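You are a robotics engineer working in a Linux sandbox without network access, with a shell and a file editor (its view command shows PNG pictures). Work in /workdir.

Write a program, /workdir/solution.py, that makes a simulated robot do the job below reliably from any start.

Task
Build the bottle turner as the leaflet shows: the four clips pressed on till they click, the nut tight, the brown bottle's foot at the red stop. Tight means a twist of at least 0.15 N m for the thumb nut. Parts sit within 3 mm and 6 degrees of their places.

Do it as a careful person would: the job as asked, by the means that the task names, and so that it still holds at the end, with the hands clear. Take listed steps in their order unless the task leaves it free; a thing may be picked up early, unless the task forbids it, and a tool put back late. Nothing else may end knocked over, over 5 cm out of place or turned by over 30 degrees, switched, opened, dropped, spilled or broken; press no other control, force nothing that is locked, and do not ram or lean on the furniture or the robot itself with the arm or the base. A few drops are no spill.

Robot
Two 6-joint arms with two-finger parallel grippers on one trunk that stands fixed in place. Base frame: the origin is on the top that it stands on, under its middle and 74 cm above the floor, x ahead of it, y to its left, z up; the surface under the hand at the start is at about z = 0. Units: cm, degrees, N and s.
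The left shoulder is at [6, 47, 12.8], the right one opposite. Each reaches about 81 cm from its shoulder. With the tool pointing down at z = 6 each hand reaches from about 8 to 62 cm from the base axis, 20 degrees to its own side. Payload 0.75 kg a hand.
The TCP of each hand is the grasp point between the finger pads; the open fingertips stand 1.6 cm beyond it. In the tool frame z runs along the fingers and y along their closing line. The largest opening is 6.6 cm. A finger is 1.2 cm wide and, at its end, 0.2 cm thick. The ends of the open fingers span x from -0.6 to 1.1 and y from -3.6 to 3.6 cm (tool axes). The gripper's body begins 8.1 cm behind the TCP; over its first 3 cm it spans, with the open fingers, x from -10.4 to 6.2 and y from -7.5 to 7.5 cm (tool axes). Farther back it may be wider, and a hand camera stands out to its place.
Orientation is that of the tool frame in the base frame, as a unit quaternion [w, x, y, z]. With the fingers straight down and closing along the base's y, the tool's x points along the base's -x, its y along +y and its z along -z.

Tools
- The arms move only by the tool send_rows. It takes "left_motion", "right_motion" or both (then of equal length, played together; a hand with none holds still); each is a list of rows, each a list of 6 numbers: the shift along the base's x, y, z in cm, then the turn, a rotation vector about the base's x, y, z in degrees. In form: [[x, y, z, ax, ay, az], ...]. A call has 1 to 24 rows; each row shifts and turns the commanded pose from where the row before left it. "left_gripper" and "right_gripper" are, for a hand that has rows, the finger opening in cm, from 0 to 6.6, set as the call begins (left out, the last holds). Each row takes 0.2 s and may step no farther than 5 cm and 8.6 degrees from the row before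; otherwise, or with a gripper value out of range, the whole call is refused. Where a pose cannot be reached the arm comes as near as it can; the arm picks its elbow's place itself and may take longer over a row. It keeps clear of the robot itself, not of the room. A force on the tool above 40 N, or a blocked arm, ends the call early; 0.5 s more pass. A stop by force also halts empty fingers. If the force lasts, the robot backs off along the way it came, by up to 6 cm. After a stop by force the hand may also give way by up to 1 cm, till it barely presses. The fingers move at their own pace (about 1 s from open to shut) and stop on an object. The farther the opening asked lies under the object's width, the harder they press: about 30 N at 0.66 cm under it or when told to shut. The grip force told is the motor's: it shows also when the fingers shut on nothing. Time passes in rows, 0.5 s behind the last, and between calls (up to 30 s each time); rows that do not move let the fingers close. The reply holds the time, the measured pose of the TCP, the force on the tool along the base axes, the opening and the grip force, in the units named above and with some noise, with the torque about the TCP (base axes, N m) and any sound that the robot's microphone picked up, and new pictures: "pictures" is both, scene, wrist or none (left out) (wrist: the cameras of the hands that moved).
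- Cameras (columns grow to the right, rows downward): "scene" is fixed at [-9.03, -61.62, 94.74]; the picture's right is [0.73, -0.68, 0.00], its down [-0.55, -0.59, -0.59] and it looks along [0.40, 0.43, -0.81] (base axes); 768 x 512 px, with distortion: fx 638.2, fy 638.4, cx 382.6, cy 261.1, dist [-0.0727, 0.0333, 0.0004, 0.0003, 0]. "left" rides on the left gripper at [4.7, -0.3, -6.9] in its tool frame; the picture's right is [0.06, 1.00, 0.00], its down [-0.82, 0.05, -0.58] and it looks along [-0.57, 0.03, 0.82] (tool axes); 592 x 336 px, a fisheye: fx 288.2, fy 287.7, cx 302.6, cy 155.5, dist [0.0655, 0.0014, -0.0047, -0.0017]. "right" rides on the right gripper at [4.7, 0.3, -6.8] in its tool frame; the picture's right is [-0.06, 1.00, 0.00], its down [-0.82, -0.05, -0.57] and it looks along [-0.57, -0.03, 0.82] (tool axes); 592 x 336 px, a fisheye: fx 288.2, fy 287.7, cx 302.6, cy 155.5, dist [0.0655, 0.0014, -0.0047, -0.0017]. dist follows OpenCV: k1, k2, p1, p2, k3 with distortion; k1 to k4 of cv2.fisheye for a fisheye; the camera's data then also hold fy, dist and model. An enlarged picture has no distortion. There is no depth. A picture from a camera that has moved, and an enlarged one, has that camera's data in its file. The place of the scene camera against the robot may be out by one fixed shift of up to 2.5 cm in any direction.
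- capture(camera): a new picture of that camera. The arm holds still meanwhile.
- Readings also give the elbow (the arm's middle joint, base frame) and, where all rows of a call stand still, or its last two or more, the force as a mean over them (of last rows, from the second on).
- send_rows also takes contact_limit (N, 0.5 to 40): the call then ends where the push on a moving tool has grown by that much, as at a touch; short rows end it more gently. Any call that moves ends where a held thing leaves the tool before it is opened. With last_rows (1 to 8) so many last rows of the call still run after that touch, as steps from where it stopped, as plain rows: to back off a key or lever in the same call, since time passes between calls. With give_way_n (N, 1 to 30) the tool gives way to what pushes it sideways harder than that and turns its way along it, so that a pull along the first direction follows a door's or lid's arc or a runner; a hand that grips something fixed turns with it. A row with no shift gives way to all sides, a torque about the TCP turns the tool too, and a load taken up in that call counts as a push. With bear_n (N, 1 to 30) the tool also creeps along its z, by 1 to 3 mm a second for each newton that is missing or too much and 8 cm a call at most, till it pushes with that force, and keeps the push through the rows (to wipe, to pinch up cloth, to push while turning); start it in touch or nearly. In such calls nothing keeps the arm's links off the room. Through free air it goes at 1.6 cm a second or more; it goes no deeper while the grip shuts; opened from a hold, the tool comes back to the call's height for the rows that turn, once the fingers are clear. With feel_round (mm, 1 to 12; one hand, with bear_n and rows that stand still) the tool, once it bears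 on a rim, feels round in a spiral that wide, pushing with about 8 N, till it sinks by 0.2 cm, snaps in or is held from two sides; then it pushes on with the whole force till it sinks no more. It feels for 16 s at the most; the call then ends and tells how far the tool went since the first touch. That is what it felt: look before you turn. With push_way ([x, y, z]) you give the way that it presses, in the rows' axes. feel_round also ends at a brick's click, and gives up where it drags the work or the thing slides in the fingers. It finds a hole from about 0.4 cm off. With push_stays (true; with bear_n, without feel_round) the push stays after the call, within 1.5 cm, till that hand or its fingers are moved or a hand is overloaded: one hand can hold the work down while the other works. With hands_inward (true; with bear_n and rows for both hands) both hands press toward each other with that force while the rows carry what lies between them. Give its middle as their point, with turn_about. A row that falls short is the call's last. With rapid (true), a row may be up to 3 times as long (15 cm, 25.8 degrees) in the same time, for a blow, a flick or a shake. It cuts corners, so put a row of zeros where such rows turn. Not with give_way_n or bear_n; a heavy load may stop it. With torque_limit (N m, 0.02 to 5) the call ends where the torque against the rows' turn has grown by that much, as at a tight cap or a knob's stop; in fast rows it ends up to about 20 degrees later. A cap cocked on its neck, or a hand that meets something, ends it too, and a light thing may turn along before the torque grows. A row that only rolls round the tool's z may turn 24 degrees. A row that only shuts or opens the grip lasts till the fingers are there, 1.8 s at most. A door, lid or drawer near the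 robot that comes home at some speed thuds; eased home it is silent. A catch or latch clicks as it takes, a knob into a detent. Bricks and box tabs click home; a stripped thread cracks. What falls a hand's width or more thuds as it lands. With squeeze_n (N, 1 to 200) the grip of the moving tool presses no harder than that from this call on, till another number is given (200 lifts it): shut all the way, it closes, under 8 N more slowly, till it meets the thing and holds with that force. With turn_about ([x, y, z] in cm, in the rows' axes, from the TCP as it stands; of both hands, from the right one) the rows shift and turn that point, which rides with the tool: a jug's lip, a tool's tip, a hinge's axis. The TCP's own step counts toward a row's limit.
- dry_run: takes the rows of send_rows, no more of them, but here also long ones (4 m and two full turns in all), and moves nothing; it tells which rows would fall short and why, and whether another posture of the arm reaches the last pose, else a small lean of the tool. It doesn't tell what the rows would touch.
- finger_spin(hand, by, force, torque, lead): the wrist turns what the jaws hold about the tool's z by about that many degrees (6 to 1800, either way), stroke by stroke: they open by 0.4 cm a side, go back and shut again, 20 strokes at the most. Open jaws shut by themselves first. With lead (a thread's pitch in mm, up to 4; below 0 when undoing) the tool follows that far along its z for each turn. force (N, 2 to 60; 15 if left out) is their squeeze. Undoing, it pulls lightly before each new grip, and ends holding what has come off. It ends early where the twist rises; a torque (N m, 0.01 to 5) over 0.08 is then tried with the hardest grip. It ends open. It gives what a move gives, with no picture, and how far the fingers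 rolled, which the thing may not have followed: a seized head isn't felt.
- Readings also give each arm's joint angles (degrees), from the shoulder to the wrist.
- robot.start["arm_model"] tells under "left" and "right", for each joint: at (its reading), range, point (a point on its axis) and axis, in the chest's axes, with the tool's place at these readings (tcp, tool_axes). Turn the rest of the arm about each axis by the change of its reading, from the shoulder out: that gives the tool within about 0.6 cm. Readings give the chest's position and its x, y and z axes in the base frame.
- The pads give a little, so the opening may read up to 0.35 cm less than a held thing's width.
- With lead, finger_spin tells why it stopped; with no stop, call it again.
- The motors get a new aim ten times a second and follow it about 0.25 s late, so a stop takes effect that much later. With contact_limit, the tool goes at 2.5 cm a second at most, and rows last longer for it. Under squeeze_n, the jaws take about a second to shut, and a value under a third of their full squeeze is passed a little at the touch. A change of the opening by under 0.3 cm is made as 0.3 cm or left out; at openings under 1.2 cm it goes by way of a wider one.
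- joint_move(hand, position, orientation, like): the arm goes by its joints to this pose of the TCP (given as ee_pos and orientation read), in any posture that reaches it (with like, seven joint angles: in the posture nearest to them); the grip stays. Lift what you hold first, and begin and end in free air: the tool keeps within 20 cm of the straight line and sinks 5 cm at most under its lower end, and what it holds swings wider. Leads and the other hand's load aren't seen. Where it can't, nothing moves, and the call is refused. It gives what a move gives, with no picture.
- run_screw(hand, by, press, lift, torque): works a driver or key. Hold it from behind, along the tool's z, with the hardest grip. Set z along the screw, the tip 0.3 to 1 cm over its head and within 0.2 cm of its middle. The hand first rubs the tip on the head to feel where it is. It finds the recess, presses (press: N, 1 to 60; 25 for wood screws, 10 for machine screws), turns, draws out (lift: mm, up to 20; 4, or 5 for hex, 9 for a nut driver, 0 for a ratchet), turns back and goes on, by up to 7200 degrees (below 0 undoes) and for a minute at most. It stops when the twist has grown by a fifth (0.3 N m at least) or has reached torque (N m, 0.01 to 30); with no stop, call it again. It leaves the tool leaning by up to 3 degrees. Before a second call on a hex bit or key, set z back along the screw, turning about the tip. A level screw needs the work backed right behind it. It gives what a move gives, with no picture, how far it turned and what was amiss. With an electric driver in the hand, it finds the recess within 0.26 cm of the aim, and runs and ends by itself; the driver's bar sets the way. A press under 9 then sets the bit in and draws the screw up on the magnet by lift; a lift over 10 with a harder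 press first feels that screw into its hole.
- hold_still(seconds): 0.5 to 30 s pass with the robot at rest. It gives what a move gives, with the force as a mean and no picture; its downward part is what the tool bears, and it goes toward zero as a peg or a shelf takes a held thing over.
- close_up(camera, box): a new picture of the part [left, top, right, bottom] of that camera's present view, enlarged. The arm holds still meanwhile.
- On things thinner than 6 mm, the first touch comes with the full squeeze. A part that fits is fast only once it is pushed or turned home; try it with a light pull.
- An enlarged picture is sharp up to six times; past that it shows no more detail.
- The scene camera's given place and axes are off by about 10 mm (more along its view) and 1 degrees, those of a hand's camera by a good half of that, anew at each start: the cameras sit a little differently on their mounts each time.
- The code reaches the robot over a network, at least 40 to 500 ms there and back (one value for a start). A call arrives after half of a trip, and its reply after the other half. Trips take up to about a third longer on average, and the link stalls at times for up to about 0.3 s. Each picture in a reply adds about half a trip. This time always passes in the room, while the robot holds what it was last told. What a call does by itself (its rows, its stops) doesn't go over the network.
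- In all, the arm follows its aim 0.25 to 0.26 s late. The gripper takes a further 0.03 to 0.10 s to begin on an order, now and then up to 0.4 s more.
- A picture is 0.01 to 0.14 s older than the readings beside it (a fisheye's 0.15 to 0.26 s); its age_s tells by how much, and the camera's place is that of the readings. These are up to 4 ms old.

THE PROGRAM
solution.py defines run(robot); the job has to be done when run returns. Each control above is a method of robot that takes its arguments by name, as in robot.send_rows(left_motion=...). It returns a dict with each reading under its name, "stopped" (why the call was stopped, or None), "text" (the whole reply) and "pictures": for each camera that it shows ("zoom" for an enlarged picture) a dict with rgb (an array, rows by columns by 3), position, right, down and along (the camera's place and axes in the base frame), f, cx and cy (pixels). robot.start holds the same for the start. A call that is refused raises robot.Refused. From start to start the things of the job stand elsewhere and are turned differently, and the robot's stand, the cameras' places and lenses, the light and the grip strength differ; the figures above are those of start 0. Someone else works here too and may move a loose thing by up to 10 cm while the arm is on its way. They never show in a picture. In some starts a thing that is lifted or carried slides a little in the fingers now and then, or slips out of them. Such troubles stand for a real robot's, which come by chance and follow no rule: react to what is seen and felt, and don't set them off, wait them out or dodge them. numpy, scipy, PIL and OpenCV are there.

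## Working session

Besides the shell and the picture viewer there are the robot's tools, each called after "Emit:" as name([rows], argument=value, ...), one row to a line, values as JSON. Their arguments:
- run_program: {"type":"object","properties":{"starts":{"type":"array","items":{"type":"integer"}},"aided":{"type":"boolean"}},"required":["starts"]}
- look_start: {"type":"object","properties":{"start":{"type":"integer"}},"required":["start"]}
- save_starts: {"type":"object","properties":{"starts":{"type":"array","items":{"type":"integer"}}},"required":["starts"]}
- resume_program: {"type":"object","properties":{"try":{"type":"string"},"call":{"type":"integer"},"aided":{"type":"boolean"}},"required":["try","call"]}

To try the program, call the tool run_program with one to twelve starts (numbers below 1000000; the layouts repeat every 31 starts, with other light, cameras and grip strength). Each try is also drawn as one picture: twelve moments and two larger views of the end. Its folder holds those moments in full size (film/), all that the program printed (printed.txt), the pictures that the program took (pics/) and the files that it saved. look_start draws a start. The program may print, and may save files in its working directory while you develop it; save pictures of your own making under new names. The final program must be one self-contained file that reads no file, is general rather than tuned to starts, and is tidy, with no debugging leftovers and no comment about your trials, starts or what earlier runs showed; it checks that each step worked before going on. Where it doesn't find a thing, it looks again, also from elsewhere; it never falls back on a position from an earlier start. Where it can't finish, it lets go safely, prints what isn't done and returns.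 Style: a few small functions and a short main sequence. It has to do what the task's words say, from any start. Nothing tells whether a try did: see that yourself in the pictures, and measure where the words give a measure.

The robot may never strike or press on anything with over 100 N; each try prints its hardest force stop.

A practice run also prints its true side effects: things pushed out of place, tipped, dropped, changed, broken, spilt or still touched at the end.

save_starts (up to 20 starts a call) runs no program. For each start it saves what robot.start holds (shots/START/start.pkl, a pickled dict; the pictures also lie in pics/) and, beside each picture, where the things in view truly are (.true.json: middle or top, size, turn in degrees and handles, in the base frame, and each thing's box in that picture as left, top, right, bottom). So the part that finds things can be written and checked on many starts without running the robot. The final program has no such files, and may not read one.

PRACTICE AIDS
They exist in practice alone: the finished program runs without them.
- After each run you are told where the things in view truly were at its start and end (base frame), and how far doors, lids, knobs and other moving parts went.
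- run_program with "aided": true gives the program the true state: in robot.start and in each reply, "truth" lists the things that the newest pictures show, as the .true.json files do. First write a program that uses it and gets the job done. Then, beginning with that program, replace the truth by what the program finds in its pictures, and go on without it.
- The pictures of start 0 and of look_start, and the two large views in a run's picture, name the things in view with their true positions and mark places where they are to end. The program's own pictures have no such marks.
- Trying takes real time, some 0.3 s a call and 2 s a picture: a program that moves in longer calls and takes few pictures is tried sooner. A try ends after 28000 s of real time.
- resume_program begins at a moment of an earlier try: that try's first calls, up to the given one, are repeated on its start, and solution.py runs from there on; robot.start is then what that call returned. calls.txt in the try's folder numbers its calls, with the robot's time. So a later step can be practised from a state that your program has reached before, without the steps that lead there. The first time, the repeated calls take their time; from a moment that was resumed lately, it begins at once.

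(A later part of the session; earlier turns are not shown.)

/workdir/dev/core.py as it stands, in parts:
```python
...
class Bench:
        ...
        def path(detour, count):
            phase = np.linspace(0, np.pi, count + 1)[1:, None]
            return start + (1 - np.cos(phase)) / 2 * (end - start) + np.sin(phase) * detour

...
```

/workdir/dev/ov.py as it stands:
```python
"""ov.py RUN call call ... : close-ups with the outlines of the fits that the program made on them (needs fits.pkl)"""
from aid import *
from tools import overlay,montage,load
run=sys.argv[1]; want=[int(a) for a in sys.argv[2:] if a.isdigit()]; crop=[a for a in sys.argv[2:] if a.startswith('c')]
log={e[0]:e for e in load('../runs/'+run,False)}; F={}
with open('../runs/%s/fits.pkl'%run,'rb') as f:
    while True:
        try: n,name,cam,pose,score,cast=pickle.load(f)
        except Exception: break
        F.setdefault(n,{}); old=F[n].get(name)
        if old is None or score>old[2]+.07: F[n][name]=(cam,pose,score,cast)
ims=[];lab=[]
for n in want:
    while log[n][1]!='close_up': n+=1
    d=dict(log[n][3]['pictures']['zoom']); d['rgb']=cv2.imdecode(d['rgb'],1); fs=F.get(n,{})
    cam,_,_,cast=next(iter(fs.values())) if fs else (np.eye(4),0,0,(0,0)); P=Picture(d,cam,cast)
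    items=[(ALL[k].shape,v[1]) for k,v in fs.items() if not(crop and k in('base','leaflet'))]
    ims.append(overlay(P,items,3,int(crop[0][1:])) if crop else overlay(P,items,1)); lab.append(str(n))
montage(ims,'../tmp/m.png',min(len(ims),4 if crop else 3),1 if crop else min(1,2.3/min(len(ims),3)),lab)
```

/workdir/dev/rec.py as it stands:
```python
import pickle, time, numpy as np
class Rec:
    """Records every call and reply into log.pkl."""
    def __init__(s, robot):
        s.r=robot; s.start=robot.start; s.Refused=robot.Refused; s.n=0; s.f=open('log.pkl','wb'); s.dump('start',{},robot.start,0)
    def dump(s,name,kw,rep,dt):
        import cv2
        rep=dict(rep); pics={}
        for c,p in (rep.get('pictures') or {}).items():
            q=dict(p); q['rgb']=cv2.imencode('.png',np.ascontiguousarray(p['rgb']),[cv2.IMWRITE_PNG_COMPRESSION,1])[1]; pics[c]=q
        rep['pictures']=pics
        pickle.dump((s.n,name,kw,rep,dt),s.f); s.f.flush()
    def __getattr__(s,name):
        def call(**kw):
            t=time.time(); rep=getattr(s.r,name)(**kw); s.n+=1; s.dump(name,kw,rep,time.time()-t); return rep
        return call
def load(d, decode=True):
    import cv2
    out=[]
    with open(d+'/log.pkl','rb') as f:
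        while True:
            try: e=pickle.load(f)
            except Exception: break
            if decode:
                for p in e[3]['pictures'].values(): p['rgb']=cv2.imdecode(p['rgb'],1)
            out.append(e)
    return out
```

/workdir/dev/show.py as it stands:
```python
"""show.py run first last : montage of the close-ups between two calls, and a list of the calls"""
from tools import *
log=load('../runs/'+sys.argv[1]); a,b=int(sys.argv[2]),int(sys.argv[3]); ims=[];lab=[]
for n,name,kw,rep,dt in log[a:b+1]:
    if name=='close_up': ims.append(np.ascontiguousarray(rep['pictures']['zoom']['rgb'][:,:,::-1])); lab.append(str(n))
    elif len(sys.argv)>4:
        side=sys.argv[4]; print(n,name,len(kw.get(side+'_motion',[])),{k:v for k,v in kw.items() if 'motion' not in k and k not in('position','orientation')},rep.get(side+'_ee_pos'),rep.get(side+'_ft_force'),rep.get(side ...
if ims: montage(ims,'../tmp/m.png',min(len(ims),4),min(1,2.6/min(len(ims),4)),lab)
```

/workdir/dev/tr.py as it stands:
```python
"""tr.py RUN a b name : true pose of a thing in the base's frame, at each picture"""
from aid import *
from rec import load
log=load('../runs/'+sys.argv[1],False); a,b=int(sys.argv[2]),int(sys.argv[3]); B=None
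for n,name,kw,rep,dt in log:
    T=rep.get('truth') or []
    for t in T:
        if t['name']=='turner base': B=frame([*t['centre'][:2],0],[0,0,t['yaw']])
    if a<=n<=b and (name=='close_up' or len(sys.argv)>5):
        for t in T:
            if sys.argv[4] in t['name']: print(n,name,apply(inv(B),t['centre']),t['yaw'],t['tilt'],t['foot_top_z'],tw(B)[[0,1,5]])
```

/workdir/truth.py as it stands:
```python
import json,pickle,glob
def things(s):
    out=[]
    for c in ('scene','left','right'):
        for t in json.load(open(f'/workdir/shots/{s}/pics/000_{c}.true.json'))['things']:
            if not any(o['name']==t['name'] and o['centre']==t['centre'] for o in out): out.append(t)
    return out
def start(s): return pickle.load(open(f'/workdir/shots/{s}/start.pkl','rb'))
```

```bash
cd /workdir && f() { sed -E 's/ +/ /g; s/\[ /[/g; s/\b0\././g' | cut -c1-170; }; awk '/== take bottle/{f=1} /== take thumb/{f=0} f' runs/036_start4/out.txt | grep -v "settle\|hover\|^held\|^base" | f | awk '/sink/{l=$0; next} {if(l)print l; l=""; print}'; cd dev; python3 tr.py 036_start4 735 960 "hopper arm" | awk '$5<14.5' | head -30
```

```text
== take bottle right cost .4 lean 12 5.8 6.6 [45.97 -37.27 3.7 ] 1263.2 733
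see .71 .68 895 [-.03 .1 .12 -.13 .02 -.47]
see .83 .78 1036 [-.01 -.05 .07 .68 .09 .28]
grip 5.7 [.05 .07 .01 -.05 -. .13]
== insert bottle effort .2 745
 sink 0 [.75 .01 4.28 .14 .21 -.02] [-8.8, -16.9, -7.5] 
in [.64 -.05 4.26 .12 .04 -.01]
 sink 0 [.76 -.06 3.67 -.04 .03 -.16] [-.6, -1.1, 1.2] 
in [.68 -.13 3.63 -.04 -.12 -.17]
 sink 0 [.78 -.02 4.02 .08 .08 -.38] [-4.5, -9.5, -2.5] 
in [.5 -.08 3.97 .12 .13 -.31]
 sink 0 [.69 .07 4.01 .18 .02 -.16] [11.2, 19.0, 1.1] 
in [.72 -.02 4.01 .24 -.02 -.18]
 sink 0 [.05 .09 .45 .09 -.16 .09] [-1.7, -3.7, -2.3] 
in [-.09 .02 .42 .17 -.1 .06]
 sink 0 [-.03 .06 .04 .11 .2 . ] [2.5, 3.7, 4.7] 
in [-.2 .12 -.04 .14 .45 .01]
final .56 .55 789 [-.23 .12 -.02 -.99 .22 -.48]
== SAVED 822 20 mount 916.3 1378.2
== take hopper arm right cost 1.7 lean -17 3 4.6 [12.55 -33.81 .6 ] 1378.2 822
see 1.00 .98 899 [.08 -.27 -.14 -.02 .03 -.9 ]
see .99 .95 1060 [.07 .01 -. .23 .01 -.09]
grip 2.91 [.14 .01 .12 -.02 .3 .02]
== insert hopper arm effort .6 835
host .00 .00 0 .24 [. . . . . .]
host .10 .34 103 .03 [-.01 . .03 -.27 .1 .01]
host .76 .64 124 .05 [-.02 -. -.04 -.2 .14 -.31]
host .00 .00 0 .24 [. . . . . .]
host .00 .00 0 .24 [. . . . . .]
 sink 16 [.08 .02 1.12 .47 .07 .06] [-2.9, -4.7, 22.2] 
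host .00 .00 0 .24 [. . . . . .]
in [.04 -.1 1.1 1.78 -.13 .73]
host .00 .00 0 .24 [. . . . . .]
host .00 .00 0 .24 [. . . . . .]
 sink 8 [-.08 .09 1.86 .6 .44 -.02] [4.7, 8.1, 18.3] 
host .00 .00 0 .24 [. . . . . .]
in [-.07 -.03 1.8 1.31 .42 .18]
host .00 .00 0 .24 [. . . . . .]
host .00 .00 0 .24 [. . . . . .]
 sink 8 [.05 .05 1.85 .49 .07 .03] [6.3, 8.4, 21.7] 
host .00 .00 0 .24 [. . . . . .]
in [.03 -.18 1.81 1.96 .08 .31]
host .00 .00 0 .23 [. . . . . .]
host .00 .00 0 .23 [. . . . . .]
 sink 16 [.08 . .81 .27 .16 -.13] [2.7, 1.9, 20.4] 
host .00 .00 0 .23 [. . . . . .]
in [.04 -.15 .95 10.85 .19 -.14]
host .33 .56 63 .02 [-.02 .02 .04 -.27 .26 -.23]
host .26 .53 64 .02 [-.03 .03 .04 -.3 .34 -.2 ]
 sink 16 [.07 -.01 .96 .6 .08 -.12] [-9.0, -12.0, 13.7] 
host .22 .52 50 .04 [-. .01 .01 -.56 .19 -.06]
in [.04 -.27 1.02 5.08 .07 -.48]
host .60 .71 99 .01 [-.02 .02 .05 . .49 -.01]
host .63 .72 109 .01 [-.01 .02 .06 -.06 .46 .03]
 sink 8 [.05 .03 .01 .55 .3 -.22] [3.6, 4.6, 22.4] 
host .66 .60 73 .02 [-.03 .01 .03 .02 -.03 -.04]
in [-.04 -.06 .01 .78 .12 .12]
host .61 .46 20 .03 [-.02 .01 .04 .93 .4 -.03]
final .97 .90 848 [-.03 -.01 .1 6.94 .23 . ]
== SAVED 955 21 mount 916.3 1555.6
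736 close_up [ 28.68 -25.67   0.6 ] 177.0 0 [0.0, 1.2] [ 33.3   2.6 -80. ]
738 close_up [ 28.68 -25.67   0.6 ] 177.0 0 [0.0, 1.2] [ 33.3   2.6 -80. ]
748 close_up [ 28.68 -25.67   0.6 ] 177.0 0 [0.0, 1.2] [ 33.3   2.6 -80. ]
750 close_up [ 28.68 -25.67   0.6 ] 177.0 0 [0.0, 1.2] [ 33.3   2.6 -80. ]
752 close_up [ 28.68 -25.67   0.6 ] 177.0 0 [0.0, 1.2] [ 33.3   2.6 -80. ]
755 close_up [ 28.68 -25.67   0.6 ] 177.0 0 [0.0, 1.2] [ 33.3   2.6 -80. ]
758 close_up [ 28.68 -25.67   0.6 ] 177.0 0 [0.0, 1.2] [ 33.3   2.6 -80. ]
760 close_up [ 28.68 -25.67   0.6 ] 177.0 0 [0.0, 1.2] [ 33.3   2.6 -80. ]
766 close_up [ 28.68 -25.67   0.6 ] 177.0 0 [0.0, 1.2] [ 33.3   2.6 -80. ]
769 close_up [ 28.68 -25.67   0.6 ] 177.0 0 [0.0, 1.2] [ 33.3   2.6 -80. ]
771 close_up [ 28.68 -25.67   0.6 ] 177.0 0 [0.0, 1.2] [ 33.3   2.6 -80. ]
775 close_up [ 28.68 -25.67   0.6 ] 177.0 0 [0.0, 1.2] [ 33.3   2.6 -80. ]
778 close_up [ 28.68 -25.67   0.6 ] 177.0 0 [0.0, 1.2] [ 33.3   2.6 -80. ]
780 close_up [ 28.68 -25.67   0.6 ] 177.0 0 [0.0, 1.2] [ 33.3   2.6 -80. ]
785 close_up [ 28.68 -25.67   0.6 ] 177.0 0 [0.0, 1.2] [ 33.3   2.6 -80. ]
788 close_up [ 28.68 -25.67   0.6 ] 177.0 0 [0.0, 1.2] [ 33.3   2.6 -80. ]
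790 close_up [ 28.68 -25.67   0.6 ] 177.0 0 [0.0, 1.2] [ 33.3   2.6 -80. ]
803 close_up [ 28.68 -25.67   0.6 ] 177.0 0 [0.0, 1.2] [ 33.3   2.6 -80. ]
806 close_up [ 28.68 -25.67   0.6 ] 177.0 0 [0.0, 1.2] [ 33.3   2.6 -80. ]
808 close_up [ 28.68 -25.67   0.6 ] 177.0 0 [0.0, 1.2] [ 33.3   2.6 -80. ]
819 close_up [ 28.68 -25.67   0.6 ] 177.0 0 [0.0, 1.2] [ 33.3   2.6 -80. ]
822 close_up [ 28.68 -25.67   0.6 ] 177.0 0 [0.0, 1.2] [ 33.3   2.6 -80. ]
826 close_up [ 28.68 -25.67   0.6 ] 177.0 0 [0.0, 1.2] [ 33.3   2.6 -80. ]
828 close_up [ 28.68 -25.67   0.6 ] 177.0 0 [0.0, 1.2] [ 33.3   2.6 -80. ]
839 close_up [ 7.45  1.94 19.6 ] -83.0 1 [19.0, 20.3] [ 33.3   2.6 -80. ]
849 close_up [ 7.64  1.29 17.  ] -81.0 0 [16.4, 17.6] [ 33.3   2.6 -80. ]
851 close_up [ 7.62  1.19 16.4 ] -80.0 1 [15.7, 17.1] [ 33.3   2.6 -80. ]
866 close_up [ 7.72  1.18 14.3 ] -80.0 2 [13.5, 15.1] [ 33.3   2.6 -80. ]
869 close_up [ 7.49  1.01 16.8 ] -80.0 1 [16.1, 17.5] [ 33.3   2.6 -80. ]
871 close_up [ 7.58  1.51 16.8 ] -81.0 1 [16.1, 17.5] [ 33.3   2.6 -80. ]
```

```bash
cd /workdir && f() { sed -E 's/ +/ /g; s/\[ /[/g; s/\b0\././g' | cut -c1-170; }; grep calib runs/036_start4/out.txt | f; awk '/== insert hopper arm/{f=1} /== take thumb/{f=0} f' runs/036_start4/out.txt | grep -v "settle\|sink" | f | head -32; cd dev; python3 ov.py 036_start4 837 840 843 849 851 866;  python3 tr.py 036_start4 835 960 "hopper post" | head -8
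```

```text
calib [33.21 2.28 -79.72 1.19 -.12 .06 -3.25 1.74 -.56 -.37 -.43 .38 -.37 -.28 -1.48] [1.3 1.2 1.3 1. 3. 1.2]
== insert hopper arm effort .6 835
held .84 .84 1169 [-. .01 -.16 -.7 -.08 2.43] 
base .96 .96 .16 .09 [-.37 -.42 .04 -.18 .16 . ]
host .00 .00 0 .24 [. . . . . .]
held .83 .85 1168 [-. . .01 -.29 -.03 -.16] 
base 1.00 .99 .15 .08 [-.06 -.01 .07 .08 .17 -.11]
host .10 .34 103 .03 [-.01 . .03 -.27 .1 .01]
held .86 .86 831 [.01 -. -. -.08 .1 -.1 ] 
base .95 .93 .26 .07 [-.2 .09 -.02 -.02 .24 .05]
host .76 .64 124 .05 [-.02 -. -.04 -.2 .14 -.31]
 hover [.02 .03 3.74 -.13 -.08 -.1 ]
held .86 .86 1162 [-. . .01 -.12 -.1 -.17] 
base .99 .99 .15 .10 [.29 -.06 .04 -.13 -.04 -.04]
host .00 .00 0 .24 [. . . . . .]
 hover [-.01 .03 3.15 .04 .06 .1 ]
held .85 .85 1162 [. . . -.07 -.03 -.06] 
base 1.00 1.00 .14 .10 [.04 .01 .07 -.04 .06 -.01]
host .00 .00 0 .24 [. . . . . .]
 hover [.05 -.05 2.25 -.1 -.01 .15]
held .87 .87 1152 [.02 -.01 -.03 .13 1.17 -.76] 
base 1.00 1.00 .14 .10 [.02 -.02 .05 -.04 .05 -.08]
host .00 .00 0 .24 [. . . . . .]
in [.04 -.1 1.1 1.78 -.13 .73]
 hover [-.16 -.23 3.54 -.4 -.75 .06]
held .87 .87 1152 [.01 -. -.02 -.09 .62 -.4 ] 
base .98 .99 .19 .10 [-.05 .03 .07 -.03 .1 .11]
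host .00 .00 0 .24 [. . . . . .]
 hover [-.06 .25 3.58 .24 .41 -.08]
held .86 .86 1152 [. . -. -.04 .01 -.04] 
base 1.00 1.00 .15 .10 [.01 . .08 -.05 .08 .01]
host .00 .00 0 .24 [. . . . . .]
 hover [-.02 .2 2.49 .14 .44 .21]
839 close_up [7.78 5.53 7.9 ] -80.0 0 [1.2, 14.6] [ 33.3   2.6 -80. ]
842 close_up [7.78 5.53 7.9 ] -80.0 0 [1.2, 14.6] [ 33.3   2.6 -80. ]
845 close_up [7.78 5.53 7.9 ] -80.0 0 [1.2, 14.6] [ 33.3   2.6 -80. ]
849 close_up [7.78 5.53 7.9 ] -80.0 0 [1.2, 14.6] [ 33.3   2.6 -80. ]
851 close_up [7.78 5.53 7.9 ] -80.0 0 [1.2, 14.6] [ 33.3   2.6 -80. ]
866 close_up [7.88 5.52 7.9 ] -80.0 1 [1.2, 14.6] [ 33.3   2.6 -80. ]
869 close_up [7.78 5.53 7.9 ] -80.0 0 [1.2, 14.6] [ 33.3   2.6 -80. ]
871 close_up [7.78 5.53 7.9 ] -80.0 0 [1.2, 14.6] [ 33.3   2.6 -80. ]
```

View /workdir/tmp/m.png

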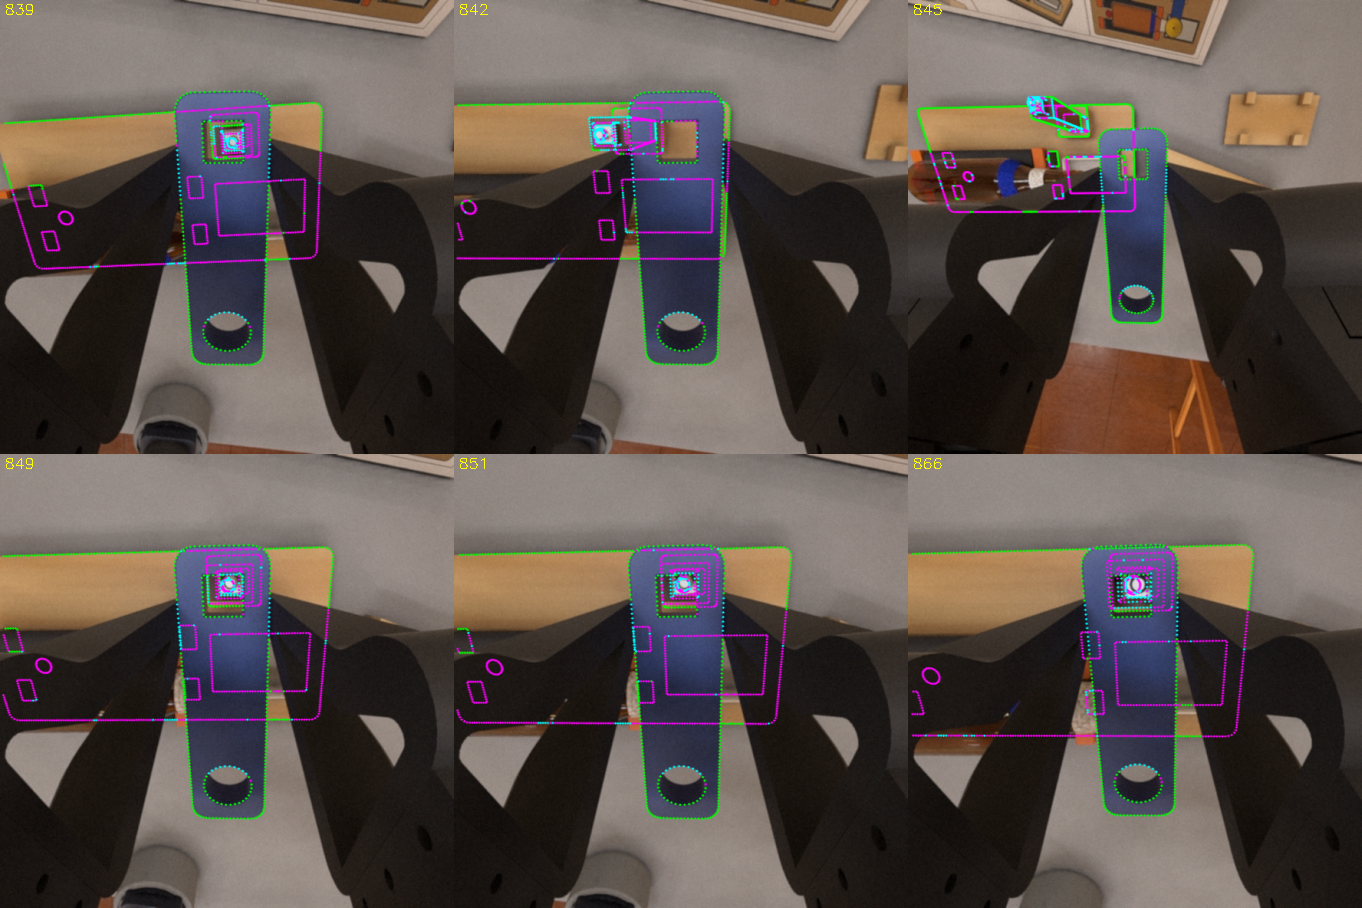

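```bash
cd /workdir/dev && python3 show.py 036_start4 1028 1048 left | cut -c1-200; f() { sed -E 's/ +/ /g; s/\[ /[/g; s/\b0\././g' | cut -c1-170; }; awk '/== tighten/{f=1} /== take hopper r/{f=0} f' ../runs/036_start4/out.txt | grep "stroke\|==" | f | awk 'NR%2==0 || /==/' | head -50; cat p3.py
```

```text
1028 send_rows 0 {} [33.25, 39.22, 24.75] [-0.4, -0.4, 0.5] 3.66  
1029 send_rows 0 {'squeeze_n': 200, 'right_gripper': 0.0} [33.25, 39.22, 24.75] [-0.1, 0.1, 0.6] 3.66  
1030 send_rows 0 {'torque_limit': 0.22} [33.25, 39.22, 24.75] [0.1, -0.1, 0.1] 3.66  
1031 send_rows 0 {'squeeze_n': 200, 'right_gripper': 3.6} [33.25, 39.22, 24.75] [0.6, 0.2, -0.5] 3.66  
1032 send_rows 0 {} [33.25, 39.22, 24.75] [0.0, -0.4, 0.0] 3.66  
1034 send_rows 0 {} [33.25, 39.22, 24.75] [0.2, 0.0, 0.3] 3.66  
1035 send_rows 0 {} [33.25, 39.22, 24.75] [0.0, 0.2, 0.3] 3.66  
1036 send_rows 0 {'squeeze_n': 200, 'right_gripper': 0.0} [33.25, 39.22, 24.75] [0.1, 0.1, 0.0] 3.66  
1037 send_rows 0 {'torque_limit': 0.22} [33.25, 39.22, 24.75] [-0.1, 0.7, 0.0] 3.66  
1038 send_rows 0 {'squeeze_n': 200, 'right_gripper': 3.6} [33.25, 39.22, 24.75] [0.5, 1.3, 0.0] 3.66  
1039 send_rows 0 {} [33.25, 39.22, 24.75] [0.2, 0.2, 0.2] 3.66  
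1041 send_rows 0 {} [33.25, 39.22, 24.75] [0.1, -0.5, -0.3] 3.66  
1042 send_rows 0 {} [33.25, 39.22, 24.75] [-0.5, 0.5, -0.2] 3.66  
1043 send_rows 0 {} [33.25, 39.22, 24.75] [0.7, 0.2, 0.0] 3.66  
1044 joint_move 0 {'hand': 'right', 'like': [45.3, 38.8, 0.0, 33.5, 18.6, 101.3, -69.6]} [33.25, 39.22, 24.75] [-0.5, 0.3, -0.2] 3.66  
1045 send_rows 0 {'right_gripper': 3.6} [33.25, 39.22, 24.75] [0.2, 0.9, -0.3] 3.66  
1047 send_rows 0 {} [33.25, 39.22, 24.75] [0.5, 0.4, -1.1] 3.66  
1048 send_rows 0 {} [33.25, 39.22, 24.75] [0.7, 0.8, -0.3] 3.66  
== tighten cost .5 lean 18 985
 stroke [.01 -.38 -.11 -.16 -.08 -60.29] -.00 2.39 
 stroke [-.02 -.3 -.15 .14 -.07 -60.39] -.05 2.33 
 stroke [-.07 -.35 -.2 .09 .05 -60.28] .00 2.39 
 stroke [-.06 -.14 -.22 -.15 -.05 -60.28] .01 2.39 
 stroke [.02 -.31 -.21 .06 -.04 -60.26] -.03 2.33 
 stroke [.03 -.18 .06 -.04 -.26 -60.02] -.05 2.39 
 stroke [-.11 -.27 -.19 .08 -.06 -60.01] .01 2.39 
== tighten cost .8 lean 18 1043
 stroke [-.1 -.03 .19 -.2 .04 60.06] .00 3.63 
 stroke [-.2 .13 .16 .04 -.22 60.24] .02 3.6 
 stroke [-.09 -.05 .09 -.24 -.06 59.7 ] .01 3.6 
 stroke [-.07 -.09 .09 -.4 .06 59.74] .01 3.63 
 stroke [-.11 . .11 -.21 .08 59.74] .03 3.6 
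 stroke [-.17 .02 .15 -.33 .08 59.74] .03 3.6 
 stroke [-.09 -.08 .19 -.23 .18 59.75] .05 3.63 
 stroke [-.13 -.13 .27 -.32 -.08 59.96] .02 3.56 
 stroke [.1 .04 -.1 .07 -.17 60. ] .03 3.63 
== SAVED 1120 23 mount 916.3 1935.5
from aid import *
import truth,time
def world(s):
    class R: start=truth.start(s)
    b=Bench(R); T=truth.things(s); t=[t for t in T if t['name']=='turner base'][0]
    b.base.pose=frame([*t['centre'][:2],0],[0,0,t['yaw']]); b.easel.pose=frame((51.5,t['centre'][1],0))
    for t in T:
        if t['name'] in KINDS:
            k=KINDS[t['name']]; th=[x for x in b.loose(k) if x.pose is None][0]
            th.pose=frame([*t['centre'][:2],0],[0,0,t['yaw']])@k.rests[0]@(frame((0,3.85,0)) if k is ARM else np.eye(4)); th.home=th.pose if k.support else None
    return b
STEPS=[(BLOCK,(x,y,1.2)) for x,y in BLOCK_HOLES]+[(PEG,(-11,-2,1.2)),(ROLLER,(-5,.6,5.4)),(ROLLER,(-5,-4.6,5.4))]+[(CLIP,(x,y,5.35)) for x,y in BLOCK_HOLES[::-1]]+[(PAN,(10,-2,1.2)),(POST,(7.8,5.5,1.2)),(BOTTLE,(0,-2,8.85)),(ARM,(7.8,5.5,13.2)),(NUT,(7.8,5.5,13.8)),(HOPPER,(7.8,-2,11.2))]
if __name__=='__main__':
  for s in (eval(sys.argv[2]) if len(sys.argv)>2 else range(31))[int(sys.argv[1])::2]:
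    b=world(s); out=[]; t0=time.time()
    for k,seat in STEPS:
        for th in b.loose(k):
            if th.pose is None and all(x.pose is None for x in b.loose(k)): th.pose=frame((28,30,0)) if k is CLIP else frame((28,-30,0))
        G=b.base.pose@frame(seat); ths=[th for th in b.loose(k) if th.pose is not None]
        P=min((b.plan(th,th.pose,G,k.grips) for th in ths),key=lambda p:p.cost)
        if P.cost>3 and not k.support:
            t1=time.time(); c,first,spot=restage(b,ths,G); out.append('[%.1f>%.1f %ds]'%(P.cost,c,time.time()-t1))
            if c<P.cost: first.thing.pose=spot; P=b.plan(first.thing,spot,G,k.grips)
        th=P.thing or b.loose(k)[0]; th.seat=frame(seat); th.pose=b.base.pose@th.seat
        out.append(k.name.split()[-1][:3]+(' INF' if P.cost==np.inf else ' %s%.1f/%d'%(P.hand.side[0],P.cost,round(np.degrees(np.arcsin(-(about_z(0)@P.grasp)[2,0]))))))
    print(s,' '.join(out),'%ds'%(time.time()-t0),flush=True)
```

```bash
cd /workdir && cat > dev/slides.py <<'E'
import sys,re,glob,numpy as np
for pat in sys.argv[1:]:
  for d in sorted(glob.glob('/workdir/runs/'+pat)):
    out=[];k=None;first=False;n=0
    for l in open(d+'/out.txt'):
        if l.startswith('== take'): k=l.split(' cost')[0].split()[-2]
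        if l.startswith('grip'): first=True;n+=1
        if l.startswith('LOST'): out.append('LOST '+k)
        if l.startswith('held') and first:
            first=False; v=[np.array(x.split(),float) for x in re.findall(r'\[(.*?)\]',l)]; s=[float(x) for x in l.split()[1:3]]
            g=v[0]+(v[1] if len(v)>1 and s[1]>s[0]+.07 else 0)
            if np.linalg.norm(g[:3])>.4 or abs(g[3:]).max()>3.5: out.append('%s(%.1f,%.0f)'%(k,np.linalg.norm(g[:3]),abs(g[3:]).max()))
    print(d.split('/')[-1],n,' '.join(out))
E
python3 dev/slides.py '03[0-6]_*'
```

```text
030_start3 4 
031_start12 13 clip(0.2,7) clip(0.2,6) clip(0.2,4) clip(0.3,4)
032_start2 18 clip(0.3,7) clip(0.2,6)
032_start22 14 clip(0.2,7) clip(0.3,7) clip(0.1,7)
032_start25 10 clip(0.2,6) clip(0.1,6) clip(0.2,6)
032_start4 10 clip(0.2,6) clip(0.1,6) clip(0.2,5)
032_start5 10 clip(0.2,7) clip(0.2,6) clip(0.1,7)
032_start9 10 clip(0.2,7) clip(0.2,6) clip(0.2,4)
033_start4 0 
034_start22 5 nut(0.4,5)
035_start22 5 
036_start25 19 clip(0.1,7) clip(0.2,6) clip(0.1,7) clip(0.2,4) nut(0.1,6)
036_start4 20 clip(0.2,6) clip(0.3,6) clip(0.2,5) clip(0.5,1) clip(0.3,5)
036_start42 18 clip(0.2,7) clip(0.2,7) clip(0.1,7) clip(0.3,4)
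036_start5 19 clip(0.1,6) clip(0.3,6) clip(0.2,7) clip(0.3,7)
036_start52 17 clip(0.2,7) clip(0.2,7) clip(0.2,7) clip(0.2,6)
036_start9 8 clip(0.2,7)
```

```bash
cd /workdir && cat > dev/jumps.py <<'E'
import sys,glob,numpy as np
from rec import load
for pat in sys.argv[1:]:
  for d in sorted(glob.glob('/workdir/runs/'+pat)):
    try: L=load(d,False)
    except Exception: continue
    first={};out=[];rep_done=set()
    for t in L[0][3].get('truth') or []: first.setdefault(t['name'],[]).append(np.array(t['centre']))
    for n,name,kw,rep,dt in L:
        for t in rep.get('truth') or []:
            c=np.array(t['centre']); F=first.get(t['name'])
            if F is None: continue
            dd=min(np.linalg.norm(c-f) for f in F); f=min(F,key=lambda f:np.linalg.norm(c-f))
            if dd>1 and dd<13 and abs(c[2]-f[2])<.2 and (t['name'],tuple(c.round())) not in rep_done:
                rep_done.add((t['name'],tuple(c.round()))); out.append('%d %s %s->%s'%(n,t['name'],f[:2],c[:2]))
    print(d.split('/')[-1],len(L),'; '.join(out[:5]))
E
cd dev && python3 jumps.py '01[3-9]*' '02*' '03[0-6]_*'
```

```text
013_start0 105 
014_start22 120 
014_start5 141 
015_start3 122 
015_start9 120 
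016_start1 368 
016_start13 203 
017_start0 503 
018_start11 35 
018_start25 62 
019_start11 82 
019_start25 98 
020_start11 28 
021_start11 143 
022_start11 64 
023_start11 18 3 turner base [32.4 -8.8]->[39.  -7.6]; 4 turner base [32.4 -8.8]->[40.9 -7.2]
024_start11 238 
026_start4 336 
027_start12 216 
027_start3 485 
028_start3 82 
029_start3 483 398 bearing clip [34.9 15.6]->[29.8 16.7]; 509 bearing clip [34.9 15.6]->[29.4 16.8]
030_start3 239 397 bearing clip [34.9 15.6]->[29.8 16.7]
031_start12 545 336 bearing clip [23. 33.]->[18.9 28.2]
032_start2 766 385 bearing clip [31.  33.7]->[24.3 27.3]
032_start22 616 
032_start25 430 
032_start4 409 
032_start5 412 
032_start9 375 
033_start4 438 
034_start22 396 
035_start22 277 
036_start25 882 431 bearing clip [20.2 35.5]->[16.6 27.1]
036_start4 1159 446 bearing clip [11.2 26.5]->[16.5 27.2]; 458 bearing clip [11.2 26.5]->[16.6 27.2]; 643 catch pan [ 13.8 -14.9]->[15.7 -8.7]
036_start42 856 
036_start5 988 464 bearing clip [26.5 21.1]->[24.2  9. ]
036_start52 837 
036_start9 438 
```

```bash
cd /workdir && for r in runs/03[1-6]_*; do awk '/== insert bottle/{f=1} /== take hopper arm/{f=0} f&&/^in /{i=$0} f&&/^final/{g=$0} /JUDGE/{match($0,/bott [^;]*/); b=substr($0,RSTART,RLENGTH); match($0,/peg [^;]*/); p=substr($0,RSTART,RLENGTH)} END{if(i)print FILENAME,i,g,b,p}' $r/out.txt | sed -E 's/ +/ /g; s/\[ /[/g; s/\b0\././g'; done; ls start0 start0/pics; python3 -c "
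import json;d=json.load(open('/workdir/shots/0/pics/000_scene.true.json')) if __import__('os').path.exists('/workdir/shots/0/pics/000_scene.true.json') else None; print(str(d)[:900])"
```

```text
runs/031_start12/out.txt in [.16 .06 .03 .09 .17 -.21] final .41 .51 896 [.01 -.02 -.12 .85 .36 .42] bott 1,1,-1 y1 t4 peg 0,-1,0 t0
runs/032_start2/out.txt in [.1 -.06 .09 .14 -.13 -.06] final .45 .54 937 [.04 -.03 -.09 1.02 .15 .43] bott 1,0,0 y0 t4 peg 0,-0,0 t0
runs/034_start22/out.txt in [.16 .01 .08 -.47 .08 -.25] final .64 .61 821 [.08 .02 -.09 -1.42 -.44 .38] bott 2,-0,0 y0 t3 peg -1,-0,0 t0
runs/036_start25/out.txt in [.06 .02 .21 .49 .13 -.05] final .53 .54 852 [-.03 .11 -.14 .41 .24 .02] bott 2,0,-1 y0 t1 peg 0,0,-0 t0
runs/036_start4/out.txt in [-.2 .12 -.04 .14 .45 .01] final .56 .55 789 [-.23 .12 -.02 -.99 .22 -.48] bott -1,1,0 y0 t4 peg -1,1,0 t0
runs/036_start42/out.txt in [-.05 .16 -.15 -.16 1.55 .02] final .63 .63 812 [.06 .07 -.14 -1.32 .62 -.44] bott 2,-1,-1 y0 t6 peg -1,-0,0 t0
runs/036_start5/out.txt in [-.17 -.06 -.02 .28 1.05 .48] final .62 .59 955 [. .19 .12 .7 -.09 -.1 ] bott 0,1,-1 y1 t4 peg -1,0,0 t0
runs/036_start52/out.txt in [.02 -.08 .09 .12 .02 -.04] final .54 .59 975 [.02 .09 .07 .86 .39 -.08] bott 0,1,0 y1 t2 peg -0,-1,0 t0
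start0:
pics

start0/pics:
000_left.json
000_left.png
000_right.json
000_right.png
000_scene.json
000_scene.png
{'time_s': 0.0, 'things': [{'name': 'turner base', 'centre': [36.8, -5.3, 2.3], 'size': [32.0, 16.0, 4.6], 'yaw': -107.0, 'tilt': 0, 'foot_top_z': [0.0, 4.6], 'box': [289, 182, 404, 344]}, {'name': 'bearing block', 'centre': [26.9, 39.8, 2.5], 'size': [1.4, 2.2, 5.0], 'yaw': -71.0, 'tilt': 0, 'foot_top_z': [0.0, 5.0], 'box': [172, 141, 189, 166]}, {'name': 'bearing block', 'centre': [30.4, 29.8, 2.5], 'size': [1.4, 2.2, 5.0], 'yaw': -123.0, 'tilt': 0, 'foot_top_z': [0.0, 5.0], 'box': [214, 158, 229, 182]}, {'name': 'bearing block', 'centre': [19.7, 9.9, 2.5], 'size': [1.4, 2.2, 5.0], 'yaw': -57.0, 'tilt': 0, 'foot_top_z': [0.0, 5.0], 'box': [227, 242, 243, 269]}, {'name': 'bearing block', 'centre': [29.7, 16.4, 2.5], 'size': [1.4, 2.2, 5.0], 'yaw': -88.0, 'tilt': 0, 'foot_top_z': [0.0, 5.0], 'box': [249, 195, 267, 221]}, {'name': 'roller', 'centre': [41.4, 28.9, 2.3], 'size': [18.2, 2.8,
```

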